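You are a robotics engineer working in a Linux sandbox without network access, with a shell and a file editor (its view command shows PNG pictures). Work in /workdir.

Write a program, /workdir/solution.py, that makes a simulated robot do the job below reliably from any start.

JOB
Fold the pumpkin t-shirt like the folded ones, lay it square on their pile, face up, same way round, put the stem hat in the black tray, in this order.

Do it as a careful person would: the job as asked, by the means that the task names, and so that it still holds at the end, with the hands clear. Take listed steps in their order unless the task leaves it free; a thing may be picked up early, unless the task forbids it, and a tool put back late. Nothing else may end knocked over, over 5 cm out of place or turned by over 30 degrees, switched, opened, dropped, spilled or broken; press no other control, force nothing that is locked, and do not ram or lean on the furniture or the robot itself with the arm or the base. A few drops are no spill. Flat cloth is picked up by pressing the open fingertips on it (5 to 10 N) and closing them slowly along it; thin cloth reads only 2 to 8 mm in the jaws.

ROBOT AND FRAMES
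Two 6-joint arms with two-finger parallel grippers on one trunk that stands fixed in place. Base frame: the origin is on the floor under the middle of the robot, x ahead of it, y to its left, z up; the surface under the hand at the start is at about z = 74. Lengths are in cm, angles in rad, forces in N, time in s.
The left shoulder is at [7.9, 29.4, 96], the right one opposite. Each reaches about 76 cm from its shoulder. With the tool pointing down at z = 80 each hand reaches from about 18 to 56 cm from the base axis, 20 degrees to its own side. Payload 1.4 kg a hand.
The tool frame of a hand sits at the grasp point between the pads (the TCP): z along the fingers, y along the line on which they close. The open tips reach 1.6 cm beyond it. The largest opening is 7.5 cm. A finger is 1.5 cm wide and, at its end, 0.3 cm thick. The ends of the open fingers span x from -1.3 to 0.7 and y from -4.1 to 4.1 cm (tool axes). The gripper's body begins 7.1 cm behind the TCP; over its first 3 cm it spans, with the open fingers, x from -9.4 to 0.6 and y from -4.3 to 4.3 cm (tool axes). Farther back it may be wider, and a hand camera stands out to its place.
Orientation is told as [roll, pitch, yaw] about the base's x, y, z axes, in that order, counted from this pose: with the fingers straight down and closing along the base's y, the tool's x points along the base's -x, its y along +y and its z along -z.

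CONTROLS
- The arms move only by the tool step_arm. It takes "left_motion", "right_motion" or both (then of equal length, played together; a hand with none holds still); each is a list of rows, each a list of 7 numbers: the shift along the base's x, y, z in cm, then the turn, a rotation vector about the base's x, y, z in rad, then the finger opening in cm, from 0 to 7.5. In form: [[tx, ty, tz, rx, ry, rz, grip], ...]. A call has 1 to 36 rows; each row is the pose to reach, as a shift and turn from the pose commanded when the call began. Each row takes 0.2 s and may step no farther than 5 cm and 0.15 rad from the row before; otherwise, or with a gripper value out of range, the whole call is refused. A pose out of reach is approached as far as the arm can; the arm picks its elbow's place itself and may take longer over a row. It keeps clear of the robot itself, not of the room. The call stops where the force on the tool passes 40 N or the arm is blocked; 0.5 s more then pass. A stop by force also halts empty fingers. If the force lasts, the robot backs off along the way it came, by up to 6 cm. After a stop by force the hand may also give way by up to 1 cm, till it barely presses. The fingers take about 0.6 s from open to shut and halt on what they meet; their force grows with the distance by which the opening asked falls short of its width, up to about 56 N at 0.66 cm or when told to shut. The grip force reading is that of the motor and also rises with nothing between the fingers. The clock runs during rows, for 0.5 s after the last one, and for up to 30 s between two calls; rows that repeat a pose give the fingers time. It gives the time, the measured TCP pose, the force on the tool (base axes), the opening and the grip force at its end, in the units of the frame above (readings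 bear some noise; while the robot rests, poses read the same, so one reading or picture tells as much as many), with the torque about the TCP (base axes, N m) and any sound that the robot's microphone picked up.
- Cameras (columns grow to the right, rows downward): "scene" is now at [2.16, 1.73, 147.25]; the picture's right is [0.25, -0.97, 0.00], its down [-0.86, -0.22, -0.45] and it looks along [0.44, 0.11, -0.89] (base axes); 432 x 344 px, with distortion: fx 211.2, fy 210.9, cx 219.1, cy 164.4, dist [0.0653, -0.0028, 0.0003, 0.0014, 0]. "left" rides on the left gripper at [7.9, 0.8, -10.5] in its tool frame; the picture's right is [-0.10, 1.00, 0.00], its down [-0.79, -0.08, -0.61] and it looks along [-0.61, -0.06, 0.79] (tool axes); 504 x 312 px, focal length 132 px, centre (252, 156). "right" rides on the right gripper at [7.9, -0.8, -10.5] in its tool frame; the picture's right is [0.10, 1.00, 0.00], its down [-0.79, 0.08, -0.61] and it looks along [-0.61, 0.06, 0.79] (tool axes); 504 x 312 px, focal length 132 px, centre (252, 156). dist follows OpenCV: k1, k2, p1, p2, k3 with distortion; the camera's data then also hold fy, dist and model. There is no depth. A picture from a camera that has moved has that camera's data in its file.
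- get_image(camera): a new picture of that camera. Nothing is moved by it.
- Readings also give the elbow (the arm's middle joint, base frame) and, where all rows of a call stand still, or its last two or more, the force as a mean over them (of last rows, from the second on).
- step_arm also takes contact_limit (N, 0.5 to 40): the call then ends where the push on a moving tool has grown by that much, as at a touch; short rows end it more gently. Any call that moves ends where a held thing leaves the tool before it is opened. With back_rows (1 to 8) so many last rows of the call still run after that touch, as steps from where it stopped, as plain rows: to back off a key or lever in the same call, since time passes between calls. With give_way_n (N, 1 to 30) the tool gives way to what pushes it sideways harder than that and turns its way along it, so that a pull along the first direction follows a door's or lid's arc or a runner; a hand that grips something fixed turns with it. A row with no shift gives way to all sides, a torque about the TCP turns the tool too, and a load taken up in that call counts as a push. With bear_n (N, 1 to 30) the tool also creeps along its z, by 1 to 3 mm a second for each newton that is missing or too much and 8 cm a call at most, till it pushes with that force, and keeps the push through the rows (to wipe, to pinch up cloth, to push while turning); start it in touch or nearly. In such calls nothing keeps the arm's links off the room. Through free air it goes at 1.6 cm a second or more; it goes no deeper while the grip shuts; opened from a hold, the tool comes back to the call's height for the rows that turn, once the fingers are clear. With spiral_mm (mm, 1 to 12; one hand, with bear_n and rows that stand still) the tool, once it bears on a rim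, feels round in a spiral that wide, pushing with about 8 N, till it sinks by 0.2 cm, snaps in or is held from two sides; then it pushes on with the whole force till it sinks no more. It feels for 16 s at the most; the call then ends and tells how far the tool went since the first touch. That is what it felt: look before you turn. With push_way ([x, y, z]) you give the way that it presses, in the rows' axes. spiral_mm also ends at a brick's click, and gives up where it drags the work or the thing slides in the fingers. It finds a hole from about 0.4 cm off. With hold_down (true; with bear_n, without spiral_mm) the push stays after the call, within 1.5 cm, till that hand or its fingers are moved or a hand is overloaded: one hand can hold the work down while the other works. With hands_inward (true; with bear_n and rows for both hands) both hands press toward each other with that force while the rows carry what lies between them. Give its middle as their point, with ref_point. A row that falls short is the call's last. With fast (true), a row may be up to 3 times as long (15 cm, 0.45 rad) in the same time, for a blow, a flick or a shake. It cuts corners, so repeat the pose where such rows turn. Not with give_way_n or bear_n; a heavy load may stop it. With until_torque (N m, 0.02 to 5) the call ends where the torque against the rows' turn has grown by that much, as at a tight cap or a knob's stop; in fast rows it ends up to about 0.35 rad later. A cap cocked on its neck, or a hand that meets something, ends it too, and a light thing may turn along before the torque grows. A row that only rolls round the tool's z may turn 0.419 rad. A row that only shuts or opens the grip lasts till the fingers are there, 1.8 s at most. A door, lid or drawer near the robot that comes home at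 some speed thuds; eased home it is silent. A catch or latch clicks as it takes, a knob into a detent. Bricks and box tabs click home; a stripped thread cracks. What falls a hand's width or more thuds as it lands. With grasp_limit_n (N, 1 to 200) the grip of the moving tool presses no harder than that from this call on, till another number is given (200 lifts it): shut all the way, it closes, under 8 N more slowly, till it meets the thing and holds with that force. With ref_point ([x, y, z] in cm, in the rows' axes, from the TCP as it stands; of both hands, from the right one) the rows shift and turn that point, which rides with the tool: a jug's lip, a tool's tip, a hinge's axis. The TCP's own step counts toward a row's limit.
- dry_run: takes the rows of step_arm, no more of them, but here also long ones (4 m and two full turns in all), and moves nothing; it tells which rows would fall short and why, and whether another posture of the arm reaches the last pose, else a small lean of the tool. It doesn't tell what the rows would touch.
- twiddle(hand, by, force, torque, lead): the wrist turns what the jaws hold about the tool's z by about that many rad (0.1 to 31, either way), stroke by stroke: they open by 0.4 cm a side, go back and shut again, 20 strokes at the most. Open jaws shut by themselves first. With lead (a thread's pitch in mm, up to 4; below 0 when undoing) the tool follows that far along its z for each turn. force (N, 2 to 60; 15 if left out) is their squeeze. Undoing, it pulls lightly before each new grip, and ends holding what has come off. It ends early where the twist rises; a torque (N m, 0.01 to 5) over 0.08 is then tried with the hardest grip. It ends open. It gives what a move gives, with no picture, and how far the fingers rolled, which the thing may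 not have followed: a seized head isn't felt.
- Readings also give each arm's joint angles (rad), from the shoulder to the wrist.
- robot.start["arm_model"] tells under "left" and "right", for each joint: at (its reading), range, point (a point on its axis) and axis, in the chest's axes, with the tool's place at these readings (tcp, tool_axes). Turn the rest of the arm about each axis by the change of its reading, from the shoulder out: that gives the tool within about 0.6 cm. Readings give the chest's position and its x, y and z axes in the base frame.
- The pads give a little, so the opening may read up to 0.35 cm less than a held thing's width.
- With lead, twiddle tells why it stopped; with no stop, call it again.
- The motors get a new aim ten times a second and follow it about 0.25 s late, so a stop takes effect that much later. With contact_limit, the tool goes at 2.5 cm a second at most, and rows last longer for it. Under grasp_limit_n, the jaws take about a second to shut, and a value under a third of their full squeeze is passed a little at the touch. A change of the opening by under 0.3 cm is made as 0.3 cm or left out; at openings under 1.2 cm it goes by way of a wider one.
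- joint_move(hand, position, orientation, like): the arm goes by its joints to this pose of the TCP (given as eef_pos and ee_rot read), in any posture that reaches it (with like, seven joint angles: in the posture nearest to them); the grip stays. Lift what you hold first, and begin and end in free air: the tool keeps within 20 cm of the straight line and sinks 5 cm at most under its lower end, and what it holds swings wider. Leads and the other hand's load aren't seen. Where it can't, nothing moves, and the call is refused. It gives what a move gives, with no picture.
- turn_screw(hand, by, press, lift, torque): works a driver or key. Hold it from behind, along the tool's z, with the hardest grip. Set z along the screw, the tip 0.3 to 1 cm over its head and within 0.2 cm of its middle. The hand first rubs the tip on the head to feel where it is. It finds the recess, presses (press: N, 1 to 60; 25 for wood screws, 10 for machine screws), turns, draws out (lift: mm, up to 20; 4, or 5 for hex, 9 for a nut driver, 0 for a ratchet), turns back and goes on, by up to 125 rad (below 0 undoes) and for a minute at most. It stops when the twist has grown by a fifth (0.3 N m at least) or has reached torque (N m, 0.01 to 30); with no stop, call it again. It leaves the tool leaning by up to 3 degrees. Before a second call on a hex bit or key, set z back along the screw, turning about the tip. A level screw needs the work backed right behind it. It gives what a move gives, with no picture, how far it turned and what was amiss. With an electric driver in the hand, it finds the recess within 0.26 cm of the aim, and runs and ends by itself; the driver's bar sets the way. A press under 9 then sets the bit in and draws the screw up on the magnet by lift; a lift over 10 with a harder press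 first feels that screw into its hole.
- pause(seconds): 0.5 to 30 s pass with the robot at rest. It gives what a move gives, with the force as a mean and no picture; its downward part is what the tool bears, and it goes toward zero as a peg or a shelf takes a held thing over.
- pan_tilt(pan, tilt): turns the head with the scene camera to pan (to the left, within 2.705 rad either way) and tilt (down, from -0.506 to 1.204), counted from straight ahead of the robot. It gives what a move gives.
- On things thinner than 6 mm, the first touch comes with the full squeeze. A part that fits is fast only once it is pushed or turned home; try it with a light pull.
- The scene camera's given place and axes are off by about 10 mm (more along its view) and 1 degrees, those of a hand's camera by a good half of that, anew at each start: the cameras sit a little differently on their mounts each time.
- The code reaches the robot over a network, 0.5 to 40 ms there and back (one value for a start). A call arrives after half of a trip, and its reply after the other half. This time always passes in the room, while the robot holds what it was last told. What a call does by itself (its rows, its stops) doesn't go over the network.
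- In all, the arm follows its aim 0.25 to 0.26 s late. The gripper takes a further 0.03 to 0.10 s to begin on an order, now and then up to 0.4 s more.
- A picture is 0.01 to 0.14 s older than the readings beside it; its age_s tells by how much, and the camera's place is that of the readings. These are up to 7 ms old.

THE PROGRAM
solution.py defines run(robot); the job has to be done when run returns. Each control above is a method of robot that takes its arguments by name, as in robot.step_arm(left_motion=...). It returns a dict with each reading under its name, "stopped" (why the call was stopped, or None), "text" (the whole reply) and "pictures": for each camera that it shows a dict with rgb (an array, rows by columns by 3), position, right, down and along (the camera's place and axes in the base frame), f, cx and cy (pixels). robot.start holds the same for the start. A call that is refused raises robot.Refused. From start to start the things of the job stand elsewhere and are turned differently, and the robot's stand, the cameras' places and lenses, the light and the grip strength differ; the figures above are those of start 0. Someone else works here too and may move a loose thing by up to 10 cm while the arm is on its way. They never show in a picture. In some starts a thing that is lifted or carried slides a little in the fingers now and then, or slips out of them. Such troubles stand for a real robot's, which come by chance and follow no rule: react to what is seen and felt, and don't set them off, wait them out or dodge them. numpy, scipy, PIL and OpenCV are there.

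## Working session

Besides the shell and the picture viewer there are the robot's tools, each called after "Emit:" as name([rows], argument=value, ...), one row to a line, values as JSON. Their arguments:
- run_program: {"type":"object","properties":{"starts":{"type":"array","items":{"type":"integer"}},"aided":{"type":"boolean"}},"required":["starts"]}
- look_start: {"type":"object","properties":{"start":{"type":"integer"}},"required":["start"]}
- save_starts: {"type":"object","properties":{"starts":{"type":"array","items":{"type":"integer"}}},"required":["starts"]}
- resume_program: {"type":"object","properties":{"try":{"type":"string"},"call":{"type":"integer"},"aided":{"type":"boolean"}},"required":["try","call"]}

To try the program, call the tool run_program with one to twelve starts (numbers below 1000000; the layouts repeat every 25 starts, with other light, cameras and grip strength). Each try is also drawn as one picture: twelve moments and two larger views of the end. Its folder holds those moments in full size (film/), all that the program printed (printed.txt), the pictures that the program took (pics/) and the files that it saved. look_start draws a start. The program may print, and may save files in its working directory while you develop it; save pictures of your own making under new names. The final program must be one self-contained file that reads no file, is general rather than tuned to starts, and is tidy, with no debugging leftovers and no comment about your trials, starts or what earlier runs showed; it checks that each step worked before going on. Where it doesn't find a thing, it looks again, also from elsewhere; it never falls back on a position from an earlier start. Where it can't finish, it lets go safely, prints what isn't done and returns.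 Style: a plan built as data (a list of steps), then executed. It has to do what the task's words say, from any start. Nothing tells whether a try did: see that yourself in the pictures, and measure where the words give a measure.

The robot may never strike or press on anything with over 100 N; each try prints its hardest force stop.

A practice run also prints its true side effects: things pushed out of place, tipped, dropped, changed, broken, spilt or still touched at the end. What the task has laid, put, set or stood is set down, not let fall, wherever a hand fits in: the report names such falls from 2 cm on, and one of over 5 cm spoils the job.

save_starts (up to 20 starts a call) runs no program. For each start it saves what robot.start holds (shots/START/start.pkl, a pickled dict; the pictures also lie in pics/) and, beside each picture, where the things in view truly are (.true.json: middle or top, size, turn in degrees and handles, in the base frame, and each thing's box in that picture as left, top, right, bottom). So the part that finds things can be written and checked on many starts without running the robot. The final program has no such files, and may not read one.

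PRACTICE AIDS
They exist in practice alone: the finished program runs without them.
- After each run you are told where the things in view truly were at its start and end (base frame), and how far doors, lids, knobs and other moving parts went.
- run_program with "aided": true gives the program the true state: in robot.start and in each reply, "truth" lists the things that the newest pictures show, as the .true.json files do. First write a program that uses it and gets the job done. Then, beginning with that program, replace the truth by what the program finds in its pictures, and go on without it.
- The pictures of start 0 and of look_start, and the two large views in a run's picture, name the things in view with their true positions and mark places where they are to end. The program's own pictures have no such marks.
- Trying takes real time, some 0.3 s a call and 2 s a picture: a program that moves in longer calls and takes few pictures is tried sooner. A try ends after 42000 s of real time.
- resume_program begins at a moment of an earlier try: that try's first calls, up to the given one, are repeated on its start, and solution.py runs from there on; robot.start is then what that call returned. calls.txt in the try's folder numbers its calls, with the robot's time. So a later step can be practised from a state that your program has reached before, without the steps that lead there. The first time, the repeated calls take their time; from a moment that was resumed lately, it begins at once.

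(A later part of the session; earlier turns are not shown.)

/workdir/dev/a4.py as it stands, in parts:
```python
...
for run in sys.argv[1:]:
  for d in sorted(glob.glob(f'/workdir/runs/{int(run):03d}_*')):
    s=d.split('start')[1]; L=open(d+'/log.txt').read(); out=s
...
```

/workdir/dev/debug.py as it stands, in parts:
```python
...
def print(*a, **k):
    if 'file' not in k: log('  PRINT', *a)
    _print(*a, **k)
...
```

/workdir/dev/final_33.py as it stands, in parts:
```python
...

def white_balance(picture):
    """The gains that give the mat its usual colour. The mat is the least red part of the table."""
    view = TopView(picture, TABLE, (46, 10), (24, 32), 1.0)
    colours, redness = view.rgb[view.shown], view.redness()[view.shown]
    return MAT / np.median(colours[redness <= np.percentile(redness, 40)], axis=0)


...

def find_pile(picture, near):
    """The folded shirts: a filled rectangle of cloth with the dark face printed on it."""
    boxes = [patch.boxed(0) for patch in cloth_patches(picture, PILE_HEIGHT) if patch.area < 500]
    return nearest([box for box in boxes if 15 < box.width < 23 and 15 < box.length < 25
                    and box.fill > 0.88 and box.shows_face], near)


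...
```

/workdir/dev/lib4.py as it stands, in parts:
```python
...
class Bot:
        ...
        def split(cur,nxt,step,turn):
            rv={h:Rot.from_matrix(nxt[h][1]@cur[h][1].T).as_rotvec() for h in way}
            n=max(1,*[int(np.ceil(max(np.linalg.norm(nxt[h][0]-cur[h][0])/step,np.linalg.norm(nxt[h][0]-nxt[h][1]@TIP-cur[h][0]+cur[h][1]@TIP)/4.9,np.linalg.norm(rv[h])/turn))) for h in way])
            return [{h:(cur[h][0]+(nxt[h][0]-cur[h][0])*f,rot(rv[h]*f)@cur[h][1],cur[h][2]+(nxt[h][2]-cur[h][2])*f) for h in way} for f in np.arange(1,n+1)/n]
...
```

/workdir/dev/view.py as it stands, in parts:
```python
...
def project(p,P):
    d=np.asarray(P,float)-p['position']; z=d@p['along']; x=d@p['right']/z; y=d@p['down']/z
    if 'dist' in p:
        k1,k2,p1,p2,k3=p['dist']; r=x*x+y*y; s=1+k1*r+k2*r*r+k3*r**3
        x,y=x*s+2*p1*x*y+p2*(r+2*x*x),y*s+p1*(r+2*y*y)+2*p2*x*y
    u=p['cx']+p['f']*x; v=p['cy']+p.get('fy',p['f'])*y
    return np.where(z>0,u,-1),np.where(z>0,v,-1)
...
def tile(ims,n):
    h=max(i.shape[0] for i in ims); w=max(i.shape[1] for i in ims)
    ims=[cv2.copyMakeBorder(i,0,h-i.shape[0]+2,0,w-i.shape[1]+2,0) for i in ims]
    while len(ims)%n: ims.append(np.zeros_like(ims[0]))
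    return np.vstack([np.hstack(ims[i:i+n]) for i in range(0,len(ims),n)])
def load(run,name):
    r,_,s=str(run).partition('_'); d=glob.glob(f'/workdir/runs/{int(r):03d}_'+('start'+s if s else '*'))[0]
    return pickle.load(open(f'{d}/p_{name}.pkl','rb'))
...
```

Emit:
run_program(starts=[12,13,14,15,16,17,18,19,20,21,22,23], aided=false)

```text
start 12: the program ran to its end; ended at 253 s after 193 calls; force stops 0; side effects: none; picture: runs/033_start12/film.png
truly, at the start (base frame, cm): pumpkin t-shirt middle [48.7, 15.5, 74.2], its own corners (two of the hem, then the upper outer ends) [[28.1, 0.6, 74.2], [28.3, 30.7, 74.2], [59.0, 38.4, 74.3], [58.6, -7.6, 74.3]], the middle of its top edge [66.7, 15.3, 74.2], 100% lying open; stem hat middle [63.0, -12.7, 76.3], turned 70.0 degrees; tray top [52.7, -26.5, 74.4], turned -90.0 degrees; folded pumpkin t-shirt middle [33.4, -18.1, 77.0], turned -92.0 degrees; folded pumpkin t-shirt middle [34.0, -18.8, 75.0], turned -95.0 degrees; black tray middle [52.7, -26.5, 74.9], turned -90.0 degrees; blue plug middle [45.2, 44.6, 74.7], turned 90.0 degrees
truly, at the end (base frame, cm): pumpkin t-shirt middle [33.0, -18.7, 79.4], its own corners (two of the hem, then the upper outer ends) [[40.6, -16.9, 78.8], [40.1, -23.5, 79.3], [35.8, -14.9, 79.7], [37.5, -20.6, 78.7]], the middle of its top edge [39.0, -18.0, 81.4], 26% lying open; stem hat middle [53.3, -26.3, 76.7], turned 87.0 degrees; tray top [52.7, -26.5, 74.4], turned -90.0 degrees; blue plug middle [45.2, 44.6, 74.7], turned 90.0 degrees; black plug middle [41.2, 65.3, 74.7], turned 90.0 degrees; folded pumpkin t-shirt middle [33.4, -18.1, 77.0], turned -92.0 degrees; yellow plug middle [49.2, 51.6, 74.7], turned 90.0 degrees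; folded pumpkin t-shirt middle [34.0, -18.8, 75.0], turned -95.0 degrees; red plug middle [53.2, 44.3, 74.7], turned 90.0 degrees; black tray middle [52.7, -26.5, 74.9], turned -90.0 degrees
Trouble in 'take the folded shirt by its open end': the hem is not in the grip

start 13: the program ran to its end; ended at 212 s after 157 calls; force stops 0; side effects: none; picture: runs/033_start13/film.png
truly, at the start (base frame, cm): pumpkin t-shirt middle [44.7, 13.5, 74.2], its own corners (two of the hem, then the upper outer ends) [[24.2, -1.6, 74.2], [24.2, 28.6, 74.3], [54.8, 36.5, 74.3], [54.8, -9.5, 74.3]], the middle of its top edge [62.7, 13.5, 74.2], 100% lying open; stem hat middle [60.2, -8.5, 76.3], turned -95.0 degrees; tray top [52.7, -26.5, 74.4], turned -90.0 degrees; folded pumpkin t-shirt middle [33.5, -21.6, 77.0], turned -89.0 degrees; folded pumpkin t-shirt middle [34.2, -22.2, 75.0], turned -91.0 degrees; black tray middle [52.7, -26.5, 74.9], turned -90.0 degrees; blue plug middle [45.2, 44.6, 74.7], turned 90.0 degrees; red plug middle [53.2, 44.3, 74.7], turned 90.0 degrees
truly, at the end (base frame, cm): pumpkin t-shirt middle [32.4, -22.2, 79.2], its own corners (two of the hem, then the upper outer ends) [[40.0, -18.3, 78.9], [38.9, -27.9, 78.9], [35.6, -18.8, 79.3], [36.4, -25.5, 78.6]], the middle of its top edge [42.7, -21.3, 78.2], 29% lying open; stem hat middle [53.3, -26.0, 76.7], turned -83.0 degrees; tray top [52.7, -26.5, 74.4], turned -90.0 degrees; folded pumpkin t-shirt middle [33.5, -21.6, 77.0], turned -89.0 degrees; blue plug middle [45.2, 44.6, 74.7], turned 90.0 degrees; folded pumpkin t-shirt middle [34.2, -22.2, 75.0], turned -91.0 degrees; black plug middle [41.2, 65.3, 74.7], turned 90.0 degrees; yellow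 plug middle [49.2, 51.6, 74.7], turned 90.0 degrees; red plug middle [53.2, 44.3, 74.7], turned 90.0 degrees; black tray middle [52.7, -26.5, 74.9], turned -90.0 degrees; black lead middle [40.5, 79.6, 74.6]

start 14: the program ran to its end; ended at 264 s after 191 calls; force stops 0; side effects: none; picture: runs/033_start14/film.png
truly, at the start (base frame, cm): pumpkin t-shirt middle [42.8, 15.5, 74.2], its own corners (two of the hem, then the upper outer ends) [[22.5, 0.1, 74.2], [22.0, 30.2, 74.2], [52.5, 38.7, 74.3], [53.3, -7.3, 74.3]], the middle of its top edge [60.8, 15.8, 74.2], 100% lying open; stem hat middle [62.8, -7.1, 76.3], turned -70.0 degrees; tray top [52.7, -26.5, 74.4], turned -90.0 degrees; folded pumpkin t-shirt middle [33.3, -17.8, 77.0], turned -86.0 degrees; folded pumpkin t-shirt middle [34.0, -18.4, 75.0], turned -88.0 degrees; black tray middle [52.7, -26.5, 74.9], turned -90.0 degrees
truly, at the end (base frame, cm): pumpkin t-shirt middle [32.0, -18.2, 79.2], its own corners (two of the hem, then the upper outer ends) [[38.5, -12.7, 78.7], [38.9, -23.0, 78.6], [35.9, -15.6, 79.0], [36.8, -20.4, 78.6]], the middle of its top edge [42.4, -17.4, 78.2], 31% lying open; stem hat middle [54.3, -25.8, 76.7], turned -76.0 degrees; tray top [52.7, -26.5, 74.4], turned -90.0 degrees; blue plug middle [45.2, 44.6, 74.7], turned 90.0 degrees; black plug middle [41.2, 65.3, 74.7], turned 90.0 degrees; folded pumpkin t-shirt middle [33.3, -17.8, 77.0], turned -86.0 degrees; yellow plug middle [49.2, 51.6, 74.7], turned 90.0 degrees; folded pumpkin t-shirt middle [34.0, -18.4, 75.0], turned -88.0 degrees; red plug middle [53.2, 44.3, 74.7], turned 90.0 degrees; black tray middle [52.7, -26.5, 74.9], turned -90.0 degrees; black lead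 middle [40.5, 79.6, 74.6]

start 15: the program ran to its end; ended at 236 s after 172 calls; force stops 0; side effects: none; picture: runs/033_start15/film.png
truly, at the start (base frame, cm): pumpkin t-shirt middle [51.7, 24.6, 74.2], its own corners (two of the hem, then the upper outer ends) [[30.8, 10.1, 74.2], [31.6, 40.2, 74.2], [62.4, 47.3, 74.3], [61.2, 1.3, 74.3]], the middle of its top edge [69.7, 24.1, 74.2], 100% lying open; stem hat middle [46.3, 4.6, 76.3], turned -59.0 degrees; tray top [57.7, -16.5, 74.4], turned -90.0 degrees; folded pumpkin t-shirt middle [37.5, -12.0, 77.0], turned -88.0 degrees; folded pumpkin t-shirt middle [38.2, -12.6, 75.0], turned -90.0 degrees; black tray middle [57.7, -16.5, 74.9], turned -90.0 degrees; blue plug middle [50.2, 54.6, 74.7], turned 90.0 degrees
truly, at the end (base frame, cm): pumpkin t-shirt middle [36.3, -12.4, 79.3], its own corners (two of the hem, then the upper outer ends) [[44.6, -8.3, 78.8], [43.3, -17.0, 79.6], [38.8, -9.7, 79.2], [39.0, -15.2, 79.0]], the middle of its top edge [45.6, -12.3, 78.4], 29% lying open; stem hat middle [58.0, -16.2, 76.7], turned -87.0 degrees; tray top [57.7, -16.5, 74.4], turned -90.0 degrees; blue plug middle [50.2, 54.6, 74.7], turned 90.0 degrees; yellow plug middle [54.2, 61.6, 74.7], turned 90.0 degrees; folded pumpkin t-shirt middle [37.5, -12.0, 77.0], turned -88.0 degrees; black plug middle [46.2, 75.3, 74.7], turned 90.0 degrees; folded pumpkin t-shirt middle [38.2, -12.6, 75.0], turned -90.0 degrees; red plug middle [58.2, 54.3, 74.7], turned 90.0 degrees

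start 16: the program ran to its end; ended at 237 s after 176 calls; force stops 0; side effects: none; picture: runs/033_start16/film.png
truly, at the start (base frame, cm): pumpkin t-shirt middle [41.2, 15.2, 74.2], its own corners (two of the hem, then the upper outer ends) [[21.0, -0.3, 74.2], [20.3, 29.8, 74.2], [50.8, 38.5, 74.3], [51.8, -7.6, 74.3]], the middle of its top edge [59.2, 15.6, 74.2], 100% lying open; stem hat middle [50.1, -15.4, 76.3], turned -65.0 degrees; tray top [47.7, -26.5, 74.4], turned -90.0 degrees; folded pumpkin t-shirt middle [28.5, -20.7, 77.0], turned -92.0 degrees; folded pumpkin t-shirt middle [29.1, -21.4, 75.0], turned -94.0 degrees; blue plug middle [40.2, 44.6, 74.7], turned 90.0 degrees; black tray middle [47.7, -26.5, 74.9], turned -90.0 degrees; red plug middle [48.2, 44.3, 74.7], turned 90.0 degrees
truly, at the end (base frame, cm): pumpkin t-shirt middle [27.5, -20.9, 79.3], its own corners (two of the hem, then the upper outer ends) [[36.4, -17.4, 79.5], [34.9, -27.3, 78.6], [29.7, -17.6, 80.0], [30.0, -23.6, 78.6]], the middle of its top edge [36.8, -21.2, 78.6], 28% lying open; stem hat middle [48.5, -26.7, 76.7], turned -75.0 degrees; tray top [47.7, -26.5, 74.4], turned -90.0 degrees; blue plug middle [40.2, 44.6, 74.7], turned 90.0 degrees; yellow plug middle [44.2, 51.6, 74.7], turned 90.0 degrees; black plug middle [36.2, 65.3, 74.7], turned 90.0 degrees; folded pumpkin t-shirt middle [28.5, -20.7, 77.0], turned -92.0 degrees; folded pumpkin t-shirt middle [29.1, -21.4, 75.0], turned -94.0 degrees; red plug middle [48.2, 44.3, 74.7], turned 90.0 degrees; black tray middle [47.7, -26.5, 74.9], turned -90.0 degrees; black lead middle [35.5, 79.6, 74.6]

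start 17: the program ran to its end; ended at 236 s after 173 calls; force stops 0; side effects: none; picture: runs/033_start17/film.png
truly, at the start (base frame, cm): pumpkin t-shirt middle [41.8, 14.7, 74.2], its own corners (two of the hem, then the upper outer ends) [[21.4, -0.5, 74.2], [21.2, 29.6, 74.2], [51.7, 37.8, 74.3], [52.0, -8.2, 74.3]], the middle of its top edge [59.8, 14.8, 74.2], 100% lying open; stem hat middle [61.0, -10.2, 76.3], turned -88.0 degrees; tray top [52.7, -26.5, 74.4], turned -90.0 degrees; folded pumpkin t-shirt middle [32.6, -22.1, 77.0], turned -88.0 degrees; folded pumpkin t-shirt middle [33.3, -22.8, 75.0], turned -90.0 degrees; black tray middle [52.7, -26.5, 74.9], turned -90.0 degrees; blue plug middle [45.2, 44.6, 74.7], turned 90.0 degrees; red plug middle [53.2, 44.3, 74.7], turned 90.0 degrees
truly, at the end (base frame, cm): pumpkin t-shirt middle [31.3, -22.4, 79.3], its own corners (two of the hem, then the upper outer ends) [[40.2, -16.2, 78.6], [40.7, -25.1, 79.4], [32.5, -19.1, 79.3], [34.6, -25.6, 79.8]], the middle of its top edge [40.8, -22.5, 79.4], 28% lying open; stem hat middle [53.3, -26.0, 76.7], turned -43.0 degrees; tray top [52.7, -26.5, 74.4], turned -90.0 degrees; folded pumpkin t-shirt middle [32.6, -22.1, 77.0], turned -88.0 degrees; blue plug middle [45.2, 44.6, 74.7], turned 90.0 degrees; folded pumpkin t-shirt middle [33.3, -22.8, 75.0], turned -90.0 degrees; black plug middle [41.2, 65.3, 74.7], turned 90.0 degrees; yellow plug middle [49.2, 51.6, 74.7], turned 90.0 degrees; red plug middle [53.2, 44.3, 74.7], turned 90.0 degrees; black tray middle [52.7, -26.5, 74.9], turned -90.0 degrees; black lead middle [40.5, 79.6, 74.6]

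start 18: the program ran to its end; ended at 242 s after 179 calls; force stops 0; side effects: none; picture: runs/033_start18/film.png
truly, at the start (base frame, cm): pumpkin t-shirt middle [39.6, 24.9, 74.2], its own corners (two of the hem, then the upper outer ends) [[19.8, 8.9, 74.2], [18.4, 39.0, 74.3], [48.6, 48.4, 74.3], [50.7, 2.4, 74.3]], the middle of its top edge [57.6, 25.7, 74.2], 100% lying open; stem hat middle [53.9, -2.2, 76.3], turned 62.0 degrees; tray top [47.7, -16.5, 74.4], turned -90.0 degrees; folded pumpkin t-shirt middle [28.5, -11.6, 77.0], turned -89.0 degrees; folded pumpkin t-shirt middle [29.2, -12.2, 75.0], turned -91.0 degrees; black tray middle [47.7, -16.5, 74.9], turned -90.0 degrees
truly, at the end (base frame, cm): pumpkin t-shirt middle [28.0, -11.8, 79.2], its own corners (two of the hem, then the upper outer ends) [[36.9, -7.0, 78.8], [36.8, -15.4, 78.7], [29.6, -8.6, 79.8], [30.7, -14.7, 78.8]], the middle of its top edge [37.7, -11.8, 78.9], 28% lying open; stem hat middle [48.2, -17.0, 76.7], turned 73.0 degrees; tray top [47.7, -16.5, 74.4], turned -90.0 degrees; blue plug middle [40.2, 54.6, 74.7], turned 90.0 degrees; yellow plug middle [44.2, 61.6, 74.7], turned 90.0 degrees; red plug middle [48.2, 54.3, 74.7], turned 90.0 degrees; black plug middle [36.2, 75.3, 74.7], turned 90.0 degrees; folded pumpkin t-shirt middle [28.5, -11.6, 77.0], turned -89.0 degrees; folded pumpkin t-shirt middle [29.2, -12.2, 75.0], turned -91.0 degrees; red tie bar middle [55.7, -58.8, 75.2], turned 0.0 degrees; black tray middle [47.7, -16.5, 74.9], turned -90.0 degrees; blue eye lever middle [56.5, -63.5, 75.3], turned 0.0 degrees

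start 19: the program ran to its end; ended at 235 s after 179 calls; force stops 0; side effects: none; picture: runs/033_start19/film.png
truly, at the start (base frame, cm): pumpkin t-shirt middle [45.6, 24.6, 74.2], its own corners (two of the hem, then the upper outer ends) [[25.5, 9.0, 74.2], [24.7, 39.1, 74.3], [55.1, 47.9, 74.3], [56.3, 1.9, 74.3]], the middle of its top edge [63.6, 25.1, 74.2], 100% lying open; stem hat middle [64.1, -3.9, 76.3], turned -107.0 degrees; tray top [52.7, -16.5, 74.4], turned -90.0 degrees; folded pumpkin t-shirt middle [33.7, -10.6, 77.0], turned -92.0 degrees; folded pumpkin t-shirt middle [34.3, -11.2, 75.0], turned -94.0 degrees; black tray middle [52.7, -16.5, 74.9], turned -90.0 degrees
truly, at the end (base frame, cm): pumpkin t-shirt middle [33.1, -10.4, 79.1], its own corners (two of the hem, then the upper outer ends) [[41.7, -7.7, 79.5], [39.0, -19.6, 78.5], [36.7, -7.9, 79.1], [36.6, -12.7, 78.6]], the middle of its top edge [42.8, -10.0, 78.6], 31% lying open; stem hat middle [52.9, -15.8, 76.7], turned -101.0 degrees; tray top [52.7, -16.5, 74.4], turned -90.0 degrees; blue plug middle [45.2, 54.6, 74.7], turned 90.0 degrees; yellow plug middle [49.2, 61.6, 74.7], turned 90.0 degrees; red plug middle [53.2, 54.3, 74.7], turned 90.0 degrees; folded pumpkin t-shirt middle [33.7, -10.6, 77.0], turned -92.0 degrees; folded pumpkin t-shirt middle [34.3, -11.2, 75.0], turned -94.0 degrees

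start 20: the program ran to its end; ended at 214 s after 160 calls; force stops 0; side effects: none; picture: runs/033_start20/film.png
truly, at the start (base frame, cm): pumpkin t-shirt middle [47.5, 9.4, 74.2], its own corners (two of the hem, then the upper outer ends) [[26.6, -5.1, 74.2], [27.4, 25.0, 74.2], [58.2, 32.1, 74.3], [57.0, -13.9, 74.3]], the middle of its top edge [65.5, 8.9, 74.2], 100% lying open; stem hat middle [55.5, -21.1, 76.3], turned 158.0 degrees; tray top [52.7, -31.5, 74.4], turned -90.0 degrees; folded pumpkin t-shirt middle [33.3, -25.8, 77.0], turned -93.0 degrees; folded pumpkin t-shirt middle [33.8, -26.5, 75.0], turned -95.0 degrees; black tray middle [52.7, -31.5, 74.9], turned -90.0 degrees; red tie bar middle [60.7, -73.8, 75.2], turned 0.0 degrees; blue plug middle [45.2, 39.6, 74.7], turned 90.0 degrees; blue eye lever middle [61.5, -78.5, 75.3], turned 0.0 degrees
truly, at the end (base frame, cm): pumpkin t-shirt middle [31.5, -26.3, 79.3], its own corners (two of the hem, then the upper outer ends) [[39.5, -22.1, 78.8], [37.8, -31.4, 78.8], [33.5, -23.0, 79.7], [34.0, -29.4, 78.6]], the middle of its top edge [41.7, -27.4, 78.2], 29% lying open; stem hat middle [53.0, -31.3, 76.7], turned 143.0 degrees; tray top [52.7, -31.5, 74.4], turned -90.0 degrees; folded pumpkin t-shirt middle [33.3, -25.8, 77.0], turned -93.0 degrees; folded pumpkin t-shirt middle [33.8, -26.5, 75.0], turned -95.0 degrees; black plug middle [41.2, 60.3, 74.7], turned 90.0 degrees; blue plug middle [45.2, 39.6, 74.7], turned 90.0 degrees; yellow plug middle [49.2, 46.6, 74.7], turned 90.0 degrees; red plug middle [53.2, 39.3, 74.7], turned 90.0 degrees; black tray middle [52.7, -31.5, 74.9], turned -90.0 degrees

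start 21: the program ran to its end; ended at 241 s after 184 calls; force stops 0; side effects: none; picture: runs/033_start21/film.png
truly, at the start (base frame, cm): pumpkin t-shirt middle [44.0, 20.6, 74.2], its own corners (two of the hem, then the upper outer ends) [[23.4, 5.7, 74.2], [23.6, 35.8, 74.3], [54.2, 43.5, 74.3], [53.9, -2.5, 74.3]], the middle of its top edge [62.0, 20.5, 74.2], 100% lying open; stem hat middle [45.8, -11.9, 76.3], turned -90.0 degrees; tray top [47.7, -21.5, 74.4], turned -90.0 degrees; folded pumpkin t-shirt middle [27.6, -12.3, 77.0], turned -88.0 degrees; folded pumpkin t-shirt middle [28.3, -12.9, 75.0], turned -91.0 degrees; black tray middle [47.7, -21.5, 74.9], turned -90.0 degrees; blue plug middle [40.2, 49.6, 74.7], turned 90.0 degrees
truly, at the end (base frame, cm): pumpkin t-shirt middle [26.3, -13.8, 79.0], its own corners (two of the hem, then the upper outer ends) [[35.4, -9.2, 78.7], [33.2, -21.5, 78.0], [29.8, -11.4, 79.3], [29.5, -15.6, 78.6]], the middle of its top edge [35.8, -11.6, 78.9], 30% lying open; stem hat middle [48.2, -21.7, 76.7], turned -103.0 degrees; tray top [47.7, -21.5, 74.4], turned -90.0 degrees; blue plug middle [40.2, 49.6, 74.7], turned 90.0 degrees; yellow plug middle [44.2, 56.6, 74.7], turned 90.0 degrees; red plug middle [48.2, 49.3, 74.7], turned 90.0 degrees; folded pumpkin t-shirt middle [27.5, -12.3, 77.0], turned -89.0 degrees; folded pumpkin t-shirt middle [28.3, -12.9, 75.0], turned -91.0 degrees; black tray middle [47.7, -21.5, 74.9], turned -90.0 degrees; black lead middle [35.5, 84.6, 74.6]; red tie bar middle [55.7, -63.8, 75.2], turned 0.0 degrees

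start 22: the program ran to its end; ended at 239 s after 176 calls; force stops 0; side effects: none; picture: runs/033_start22/film.png
truly, at the start (base frame, cm): pumpkin t-shirt middle [43.1, 15.5, 74.2], its own corners (two of the hem, then the upper outer ends) [[22.2, 1.0, 74.2], [23.0, 31.1, 74.3], [53.8, 38.2, 74.3], [52.6, -7.8, 74.3]], the middle of its top edge [61.1, 15.0, 74.2], 100% lying open; stem hat middle [49.2, -14.5, 76.3], turned 102.0 degrees; tray top [47.7, -26.5, 74.4], turned -90.0 degrees; red tie bar middle [55.7, -68.8, 75.2], turned 0.0 degrees; folded pumpkin t-shirt middle [28.4, -20.5, 77.0], turned -88.0 degrees; blue eye lever middle [56.5, -73.5, 75.3], turned 0.0 degrees; black tray middle [47.7, -26.5, 74.9], turned -90.0 degrees; folded pumpkin t-shirt middle [29.0, -21.1, 75.0], turned -91.0 degrees; blue eye lever middle [56.5, -78.5, 75.3], turned 0.0 degrees; eyeball middle [65.7, -70.8, 75.7], turned -125.0 degrees
truly, at the end (base frame, cm): pumpkin t-shirt middle [27.8, -20.7, 79.2], its own corners (two of the hem, then the upper outer ends) [[36.6, -16.9, 79.0], [35.8, -25.3, 78.7], [30.1, -17.4, 79.3], [31.1, -23.1, 78.6]], the middle of its top edge [37.4, -20.4, 78.7], 29% lying open; stem hat middle [48.2, -26.4, 76.7], turned 87.0 degrees; tray top [47.7, -26.5, 74.4], turned -90.0 degrees; blue plug middle [40.2, 44.6, 74.7], turned 90.0 degrees; black plug middle [36.2, 65.3, 74.7], turned 90.0 degrees; yellow plug middle [44.2, 51.6, 74.7], turned 90.0 degrees; folded pumpkin t-shirt middle [28.3, -20.5, 77.0], turned -88.0 degrees; folded pumpkin t-shirt middle [29.0, -21.1, 75.0], turned -91.0 degrees; red plug middle [48.2, 44.3, 74.7], turned 90.0 degrees; black tray middle [47.7, -26.5, 74.9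], turned -90.0 degrees

start 23: the program ran to its end; ended at 222 s after 171 calls; force stops 0; side effects: none; picture: runs/033_start23/film.png
truly, at the start (base frame, cm): pumpkin t-shirt middle [38.2, 19.3, 74.2], its own corners (two of the hem, then the upper outer ends) [[17.3, 4.7, 74.2], [18.1, 34.8, 74.3], [48.8, 42.1, 74.3], [47.7, -4.0, 74.3]], the middle of its top edge [56.2, 18.9, 74.2], 100% lying open; stem hat middle [63.3, -1.7, 76.3], turned -142.0 degrees; tray top [47.7, -21.5, 74.4], turned -90.0 degrees; folded pumpkin t-shirt middle [28.2, -15.2, 77.0], turned -91.0 degrees; folded pumpkin t-shirt middle [28.7, -15.9, 75.0], turned -94.0 degrees; black tray middle [47.7, -21.5, 74.9], turned -90.0 degrees; blue plug middle [40.2, 49.6, 74.7], turned 90.0 degrees
truly, at the end (base frame, cm): pumpkin t-shirt middle [27.7, -15.6, 79.1], its own corners (two of the hem, then the upper outer ends) [[36.3, -9.5, 79.0], [35.4, -24.1, 78.6], [30.7, -12.8, 79.3], [30.0, -18.9, 78.6]], the middle of its top edge [37.1, -14.9, 78.6], 29% lying open; stem hat middle [48.2, -21.0, 76.7], turned -127.0 degrees; tray top [47.7, -21.5, 74.4], turned -90.0 degrees; blue plug middle [40.2, 49.6, 74.7], turned 90.0 degrees; yellow plug middle [44.2, 56.6, 74.7], turned 90.0 degrees; red plug middle [48.2, 49.3, 74.7], turned 90.0 degrees; folded pumpkin t-shirt middle [28.1, -15.3, 77.0], turned -91.0 degrees; folded pumpkin t-shirt middle [28.7, -15.9, 75.0], turned -94.0 degrees; black tray middle [47.7, -21.5, 74.9], turned -90.0 degrees; red tie bar middle [55.7, -63.8, 75.2], turned 0.0 degrees
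```

```bash
cd /workdir; md5sum solution.py; ls runs/033_start12 runs/033_start12/film; ls runs/033_start12/pics | tail -30; for d in runs/033_*; do echo "$d: $(cat $d/printed.txt | tr '\n' '|')"; done; cat dev/view.py dev/fin.py
```

```text
e374f794a7010fd42cb37df26ea3bd85  solution.py
runs/033_start12:
calls.txt
film
film.png
pics
printed.txt
solution.py

runs/033_start12/film:
00_0s.png
01_21s.png
02_30s.png
03_50s.png
04_72s.png
05_88s.png
06_119s.png
07_139s.png
08_196s.png
09_226s.png
10_253s.png
11_253s.png
162_left.json
162_left.png
163_right.json
163_right.png
168_right.json
168_right.png
172_left.json
172_left.png
173_right.json
173_right.png
185_scene.json
185_scene.png
198_scene.json
198_scene.png
199_scene.json
199_scene.png
200_scene.json
200_scene.png
203_right.json
203_right.png
205_right.json
205_right.png
212_right.json
212_right.png
214_right.json
214_right.png
221_scene.json
221_scene.png
222_scene.json
222_scene.png
runs/033_start12: Trouble in 'take the folded shirt by its open end': the hem is not in the grip|
runs/033_start13: 
runs/033_start14: 
runs/033_start15: 
runs/033_start16: 
runs/033_start17: 
runs/033_start18: 
runs/033_start19: 
runs/033_start20: 
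runs/033_start21: 
runs/033_start22: 
runs/033_start23: 
import numpy as np, cv2, pickle, sys, glob, os
def project(p,P):
    d=np.asarray(P,float)-p['position']; z=d@p['along']; x=d@p['right']/z; y=d@p['down']/z
    if 'dist' in p:
        k1,k2,p1,p2,k3=p['dist']; r=x*x+y*y; s=1+k1*r+k2*r*r+k3*r**3
        x,y=x*s+2*p1*x*y+p2*(r+2*x*x),y*s+p1*(r+2*y*y)+2*p2*x*y
    u=p['cx']+p['f']*x; v=p['cy']+p.get('fy',p['f'])*y
    return np.where(z>0,u,-1),np.where(z>0,v,-1)
def top(p,z=74.3,x=(12,72),y=(-42,52),s=8,grid=True):
    X,Y=np.meshgrid(np.arange(x[1],x[0],-1/s),np.arange(y[1],y[0],-1/s),indexing='ij')
    u,v=project(p,np.stack([X,Y,np.full_like(X,z)],-1))
    im=cv2.remap(np.ascontiguousarray(p['rgb'][:,:,::-1]),u.astype('f4'),v.astype('f4'),cv2.INTER_CUBIC)
    if grid:
        for a in range(int(np.ceil(x[0]/10))*10,x[1],10):
            cv2.putText(im,str(a),(0,int((x[1]-a)*s)+4),0,.4,(255,255,255),1)
            for b in range(int(np.ceil(y[0]/10))*10,y[1],10):
                cv2.drawMarker(im,(int((y[1]-b)*s),int((x[1]-a)*s)),(255,255,255),0,5)
                cv2.putText(im,str(b),(int((y[1]-b)*s)-8,10),0,.4,(255,255,255),1)
    return im
def tile(ims,n):
    h=max(i.shape[0] for i in ims); w=max(i.shape[1] for i in ims)
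    ims=[cv2.copyMakeBorder(i,0,h-i.shape[0]+2,0,w-i.shape[1]+2,0) for i in ims]
    while len(ims)%n: ims.append(np.zeros_like(ims[0]))
    return np.vstack([np.hstack(ims[i:i+n]) for i in range(0,len(ims),n)])
def load(run,name):
    r,_,s=str(run).partition('_'); d=glob.glob(f'/workdir/runs/{int(r):03d}_'+('start'+s if s else '*'))[0]
    return pickle.load(open(f'{d}/p_{name}.pkl','rb'))
if __name__=='__main__':
    # view.py run cols name[:t] ...   (t: top view)
    run=sys.argv[1]; ims=[]
    for n in sys.argv[3:]:
        name,*o=n.split(':'); p,r,_=load(run,name)
        if o and o[0]=='t':
            im=top(p,z=float(o[1]) if len(o)>1 else 74.3,s=5.4)
            for t in r.get('truth',[]):
                if t['name']=='pumpkin t-shirt':
                    for c in t['own_corners']+[t['neck']]: cv2.circle(im,(int((52-c[1])*5.4),int((72-c[0])*5.4)),2,(255,0,0),-1)
        elif o and o[0]=='z': im=cv2.resize(p['rgb'][60:216,126:378,::-1],None,fx=2,fy=2,interpolation=cv2.INTER_CUBIC)
        else: im=np.ascontiguousarray(p['rgb'][:,:,::-1])
        im=cv2.convertScaleAbs(im,alpha=1.25)
        cv2.putText(im,name,(20,im.shape[0]-8),0,.6,(0,255,255),1); ims.append(im)
    cv2.imwrite('/workdir/v/o.png',tile(ims,int(sys.argv[2])))
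# fin.py cols run/starts [name]: laid shirt from the scene camera, drawn at its own height, with the pile's true outline
from view import *
ims=[]; name=sys.argv[3] if len(sys.argv)>3 else 'S13'
for spec in sys.argv[2].split('+'):
  run,starts=spec.split('/')
  if '-' in starts: a,b=starts.split('-'); starts=','.join(map(str,range(int(a),int(b)+1)))
  for s in starts.split(','):
    try: p,r,_=load(f'{run}_{s}',name)
    except Exception: continue
    P=[t for t in r['truth'] if t['name'].startswith('folded')][0]; T=[t for t in r['truth'] if t['name']=='pumpkin t-shirt'][0]; c=P['centre']; k=float(os.environ.get('K',9))
    x=(int(c[0]-15),int(c[0]+15)); y=(int(c[1]-14),int(c[1]+14)); im=cv2.convertScaleAbs(top(p,z=79.8,s=k,x=x,y=y,grid=False),alpha=1.2)
    a=np.radians(P['yaw']+90); u=np.array([np.cos(a),np.sin(a)]); v=np.array([-u[1],u[0]]); px=lambda q:(int((y[1]-q[1])*k),int((x[1]-q[0])*k))
    cv2.polylines(im,[np.array([px(c[:2]+i*9.95*u+j*9*v) for i,j in((1,1),(1,-1),(-1,-1),(-1,1))])],True,(255,255,255),1)
    for q in T['corners']: cv2.circle(im,px(q),3,(0,255,0),-1)
    for q in T['own_corners']+[T['neck']]: cv2.circle(im,px(q),2,(255,0,0),-1)
    cv2.putText(im,f"{s} top{T['top_z']} o{T['lies_open']}",(2,12),0,.45,(0,255,255),1); ims.append(im)
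cv2.imwrite('/workdir/v/o.png',tile(ims,int(sys.argv[1])))
```

View /workdir/runs/033_start12/film.png

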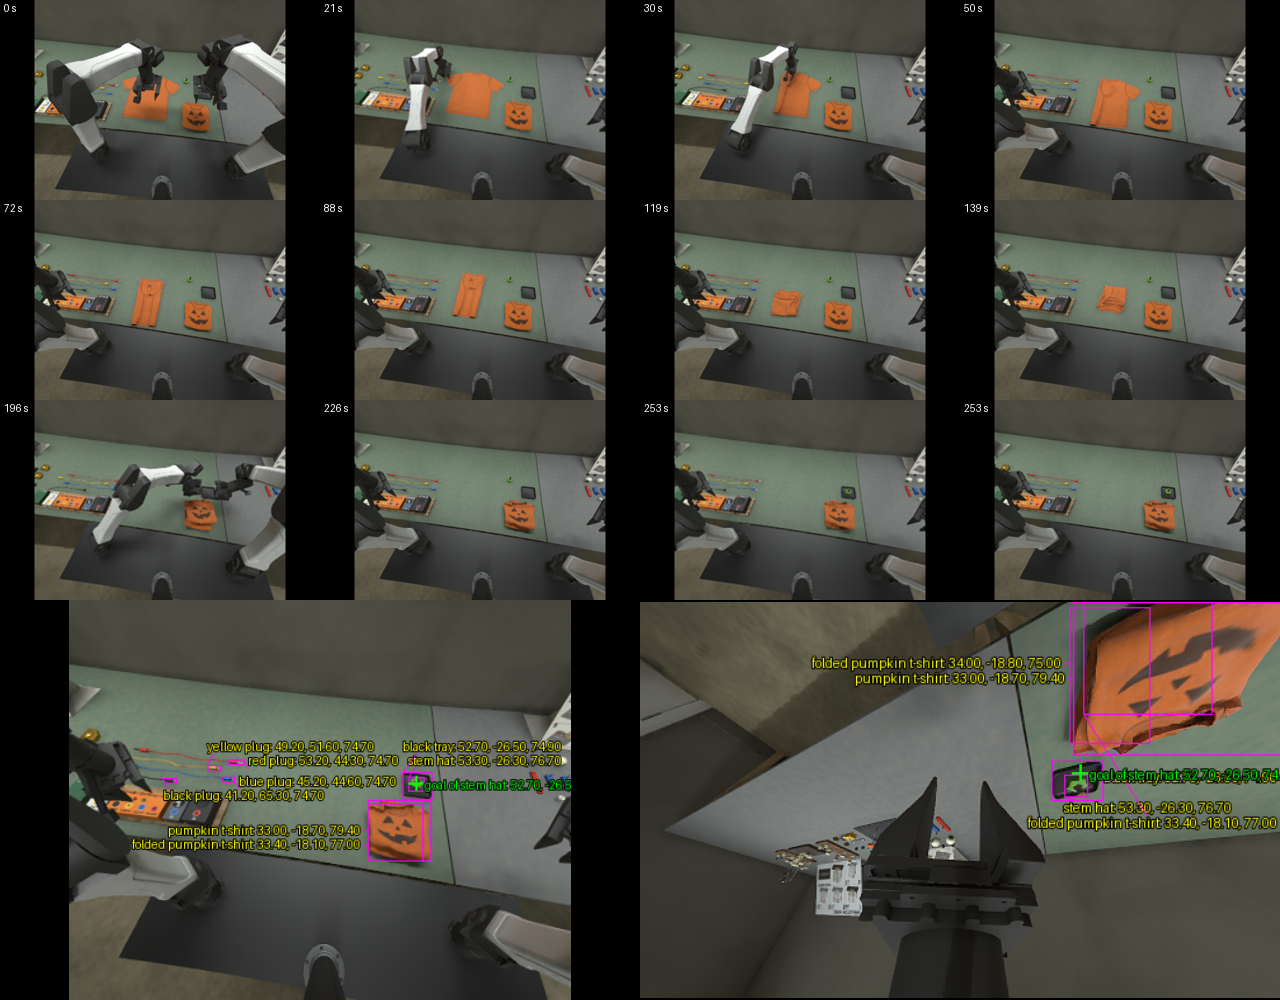

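```bash
cd /workdir/dev; cat ../runs/033_start12/pics/221_scene.json; echo; cat ../runs/033_start12/calls.txt | cut -c1-110 | sed -n '1,8p;150,195p'; for s in 12 13 21; do ls ../runs/033_start$s/pics/*.png | xargs -n1 basename | sed 's/.png//' | tr '\n' ' '; echo; done; python3 -c "
from PIL import Image; import glob
for f in sorted(glob.glob('/workdir/runs/033_start12/film/*'))[-2:]: print(f, Image.open(f).size)"
```

```text
{"position": [2.7, 1.1, 147.62], "right": [0.1485, -0.9889, 0.0], "down": [-0.8588, -0.129, -0.4959], "along": [0.4904, 0.0736, -0.8684], "f": 193.1, "cx": 219.1, "cy": 164.4, "fy": 192.8, "dist": [0.0653, -0.0028, 0.0003, 0.0014, 0], "model": "radial", "age_s": 0.024}
1 4.0 s step_arm
2 5.0 s pan_tilt
3 5.0 s get_image
4 5.2 s get_image
5 9.2 s step_arm
6 9.2 s get_image
7 9.2 s get_image
8 10.2 s step_arm
150 179.1 s get_image
151 179.9 s step_arm
152 181.4 s step_arm
153 183.8 s step_arm
154 188.2 s step_arm
155 190.9 s step_arm
156 192.3 s step_arm
157 195.7 s step_arm
158 196.6 s step_arm
159 202.0 s step_arm
160 202.0 s get_image
161 207.3 s step_arm
162 208.2 s step_arm
163 210.9 s step_arm
164 213.0 s step_arm
165 215.4 s step_arm
166 217.0 s step_arm
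167 218.1 s step_arm
168 219.2 s step_arm
169 220.2 s step_arm
170 226.1 s step_arm
171 226.1 s get_image
172 226.2 s get_image
173 226.4 s get_image
174 230.4 s step_arm
175 231.3 s step_arm
176 231.3 s get_image
177 232.5 s step_arm
178 232.5 s get_image
179 233.2 s step_arm
180 234.3 s step_arm
181 237.8 s step_arm
182 239.5 s step_arm
183 242.0 s step_arm
184 242.0 s get_image
185 242.9 s step_arm
186 242.9 s get_image
187 243.9 s step_arm
188 245.9 s step_arm
189 247.4 s step_arm
190 248.5 s step_arm
191 252.6 s step_arm
192 252.6 s get_image
193 252.8 s get_image
000_left 000_right 000_scene 004_scene 005_scene 007_left 008_right 012_scene 014_left 016_left 020_left 025_scene 027_scene 029_scene 034_scene 035_scene 046_scene 047_scene 049_right 051_right 055_right 060_scene 065_scene 076_scene 077_scene 080_left 081_right 083_left 084_right 087_left 088_right 093_left 094_right 099_left 100_right 102_left 103_right 111_scene 122_scene 123_scene 126_left 127_right 129_left 130_right 134_left 135_right 137_left 138_right 141_left 142_right 147_left 148_right 155_left 156_right 158_left 159_right 162_left 163_right 168_right 172_left 173_right 185_scene 198_scene 199_scene 200_scene 203_right 205_right 212_right 214_right 221_scene 222_scene 
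000_left 000_right 000_scene 004_scene 005_scene 007_left 008_right 012_scene 014_left 016_left 021_left 026_scene 031_scene 032_scene 043_scene 044_scene 046_right 048_right 052_right 057_scene 062_scene 075_scene 076_scene 079_left 080_right 082_left 083_right 086_left 087_right 092_left 093_right 098_left 099_right 101_left 102_right 110_scene 121_scene 122_scene 125_left 126_right 128_left 129_right 133_left 134_right 136_left 137_right 140_left 141_right 146_left 147_right 159_scene 160_scene 161_scene 164_right 166_right 173_right 175_right 182_scene 183_scene 
000_left 000_right 000_scene 004_scene 005_scene 007_left 008_right 012_scene 014_left 016_left 020_left 025_left 030_scene 032_scene 034_scene 039_scene 040_scene 051_scene 052_scene 054_left 056_left 060_left 065_scene 067_scene 069_scene 074_scene 085_scene 086_scene 089_left 090_right 092_left 093_right 096_left 097_right 102_left 103_right 108_left 109_right 111_left 112_right 119_scene 130_scene 131_scene 134_left 135_right 137_left 138_right 142_left 143_right 145_left 146_right 149_left 150_right 155_left 156_right 160_left 161_right 174_scene 188_scene 189_scene 190_scene 193_right 195_right 202_right 204_right 210_scene 211_scene 
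/workdir/runs/033_start12/film/10_253s.png (640, 400)
/workdir/runs/033_start12/film/11_253s.png (640, 400)
```

```bash
cd /workdir/dev; cat > fu.py <<'E'
# fu.py RUN COLS [starts]: unaided run -> pile before / stack after, drawn from above in the pile's frame
from view import *
import json,runpy
from PIL import Image
G=runpy.run_path('/workdir/dev/final_33.py')
def pic(f):
    p=json.load(open(f[:-4]+'.json')); p={k:(np.array(v) if isinstance(v,list) else v) for k,v in p.items()}
    p['rgb']=np.array(Image.open(f).convert('RGB')); return p
TRUE=json.load(open('true_piles.json'))
def frame_view(p,fr,z,k,h=14):
    U,V=np.meshgrid(np.arange(h,-h,-1/k),np.arange(h,-h,-1/k),indexing='ij')
    P=fr.origin+U[...,None]*fr.u+V[...,None]*fr.v; P[...,2]=z
    u,v=project(p,P); return cv2.remap(np.ascontiguousarray(p['rgb'][:,:,::-1]),u.astype('f4'),v.astype('f4'),cv2.INTER_CUBIC)
def prepared(run,s):
    fs=sorted(glob.glob(f'/workdir/runs/{int(run):03d}_start{s}/pics/*_scene.png'))
    first,last=pic(fs[1]),pic(fs[-1]); g=G['white_balance'](first)
    for p in (first,last): p['rgb']=np.clip(p['rgb']*g,0,255).astype('f4')
    x,y,deg=TRUE[str(int(s)%25)]
    return first,last,G['Frame'](np.array([x,y]),deg+90)
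if __name__=='__main__':
    run=sys.argv[1]; k=float(os.environ.get('K',11)); ims=[]
    starts=sys.argv[3].split(',') if len(sys.argv)>3 else sorted((d.split('start')[-1] for d in glob.glob(f'/workdir/runs/{int(run):03d}_*')),key=int)
    for s in starts:
        first,last,fr=prepared(run,s)
        box=G['find_pile'](first,fr.origin)
        # register the camera by the pile's print, whose place on the pile is fixed
        off=(fr.origin+fr.u*(-4.25)+fr.v*(-.3)-box.printed.mean(0))*[1,1,0]
        for p in (first,last): p['position']=p['position']+off
        for p,z in ((first,78.1),(last,79.8))[0 if os.environ.get('B') else 1:]:
            im=cv2.convertScaleAbs(frame_view(p,fr,z,k),alpha=1.05); px=lambda u,v:(int((14-v)*k),int((14-u)*k))
            for m,c in ((0,(255,255,255)),(2.5,(0,255,255)),(-2.5,(0,255,255))):
                Q=[px(i*(9.95+m),j*(9+m)) for i,j in((1,1),(1,-1),(-1,-1),(-1,1))]
                if m==0: cv2.polylines(im,[np.array(Q)],True,c,1)
                else:
                    for q in Q: cv2.drawMarker(im,q,c,0,7)
            cv2.putText(im,s,(2,14),0,.5,(0,255,255),1); ims.append(im)
    cv2.imwrite('/workdir/v/o.png',tile(ims,int(sys.argv[2])))
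E
python3 - <<'E'
import json,glob
T={12:(33.4,-18.1,-92),13:(33.5,-21.6,-89),14:(33.3,-17.8,-86),15:(37.5,-12.0,-88),16:(28.5,-20.7,-92),17:(32.6,-22.1,-88),18:(28.5,-11.6,-89),19:(33.7,-10.6,-92),20:(33.3,-25.8,-93),21:(27.6,-12.3,-88),22:(28.4,-20.5,-88),23:(28.2,-15.2,-91)}
for n in range(12):
    th=json.load(open(glob.glob(f'/workdir/shots/{n}/pics/*scene.true.json')[0]))['things']
    P=max([t for t in th if t['name'].startswith('folded')],key=lambda t:t['centre'][2]); T[n]=(P['centre'][0],P['centre'][1],P['yaw'])
json.dump(T,open('true_piles.json','w'))
E
B=1 K=7.5 python3 fu.py 33 6; cp ../v/o.png ../v/a.png; K=12 python3 fu.py 33 4
```

```text
(no output)
```

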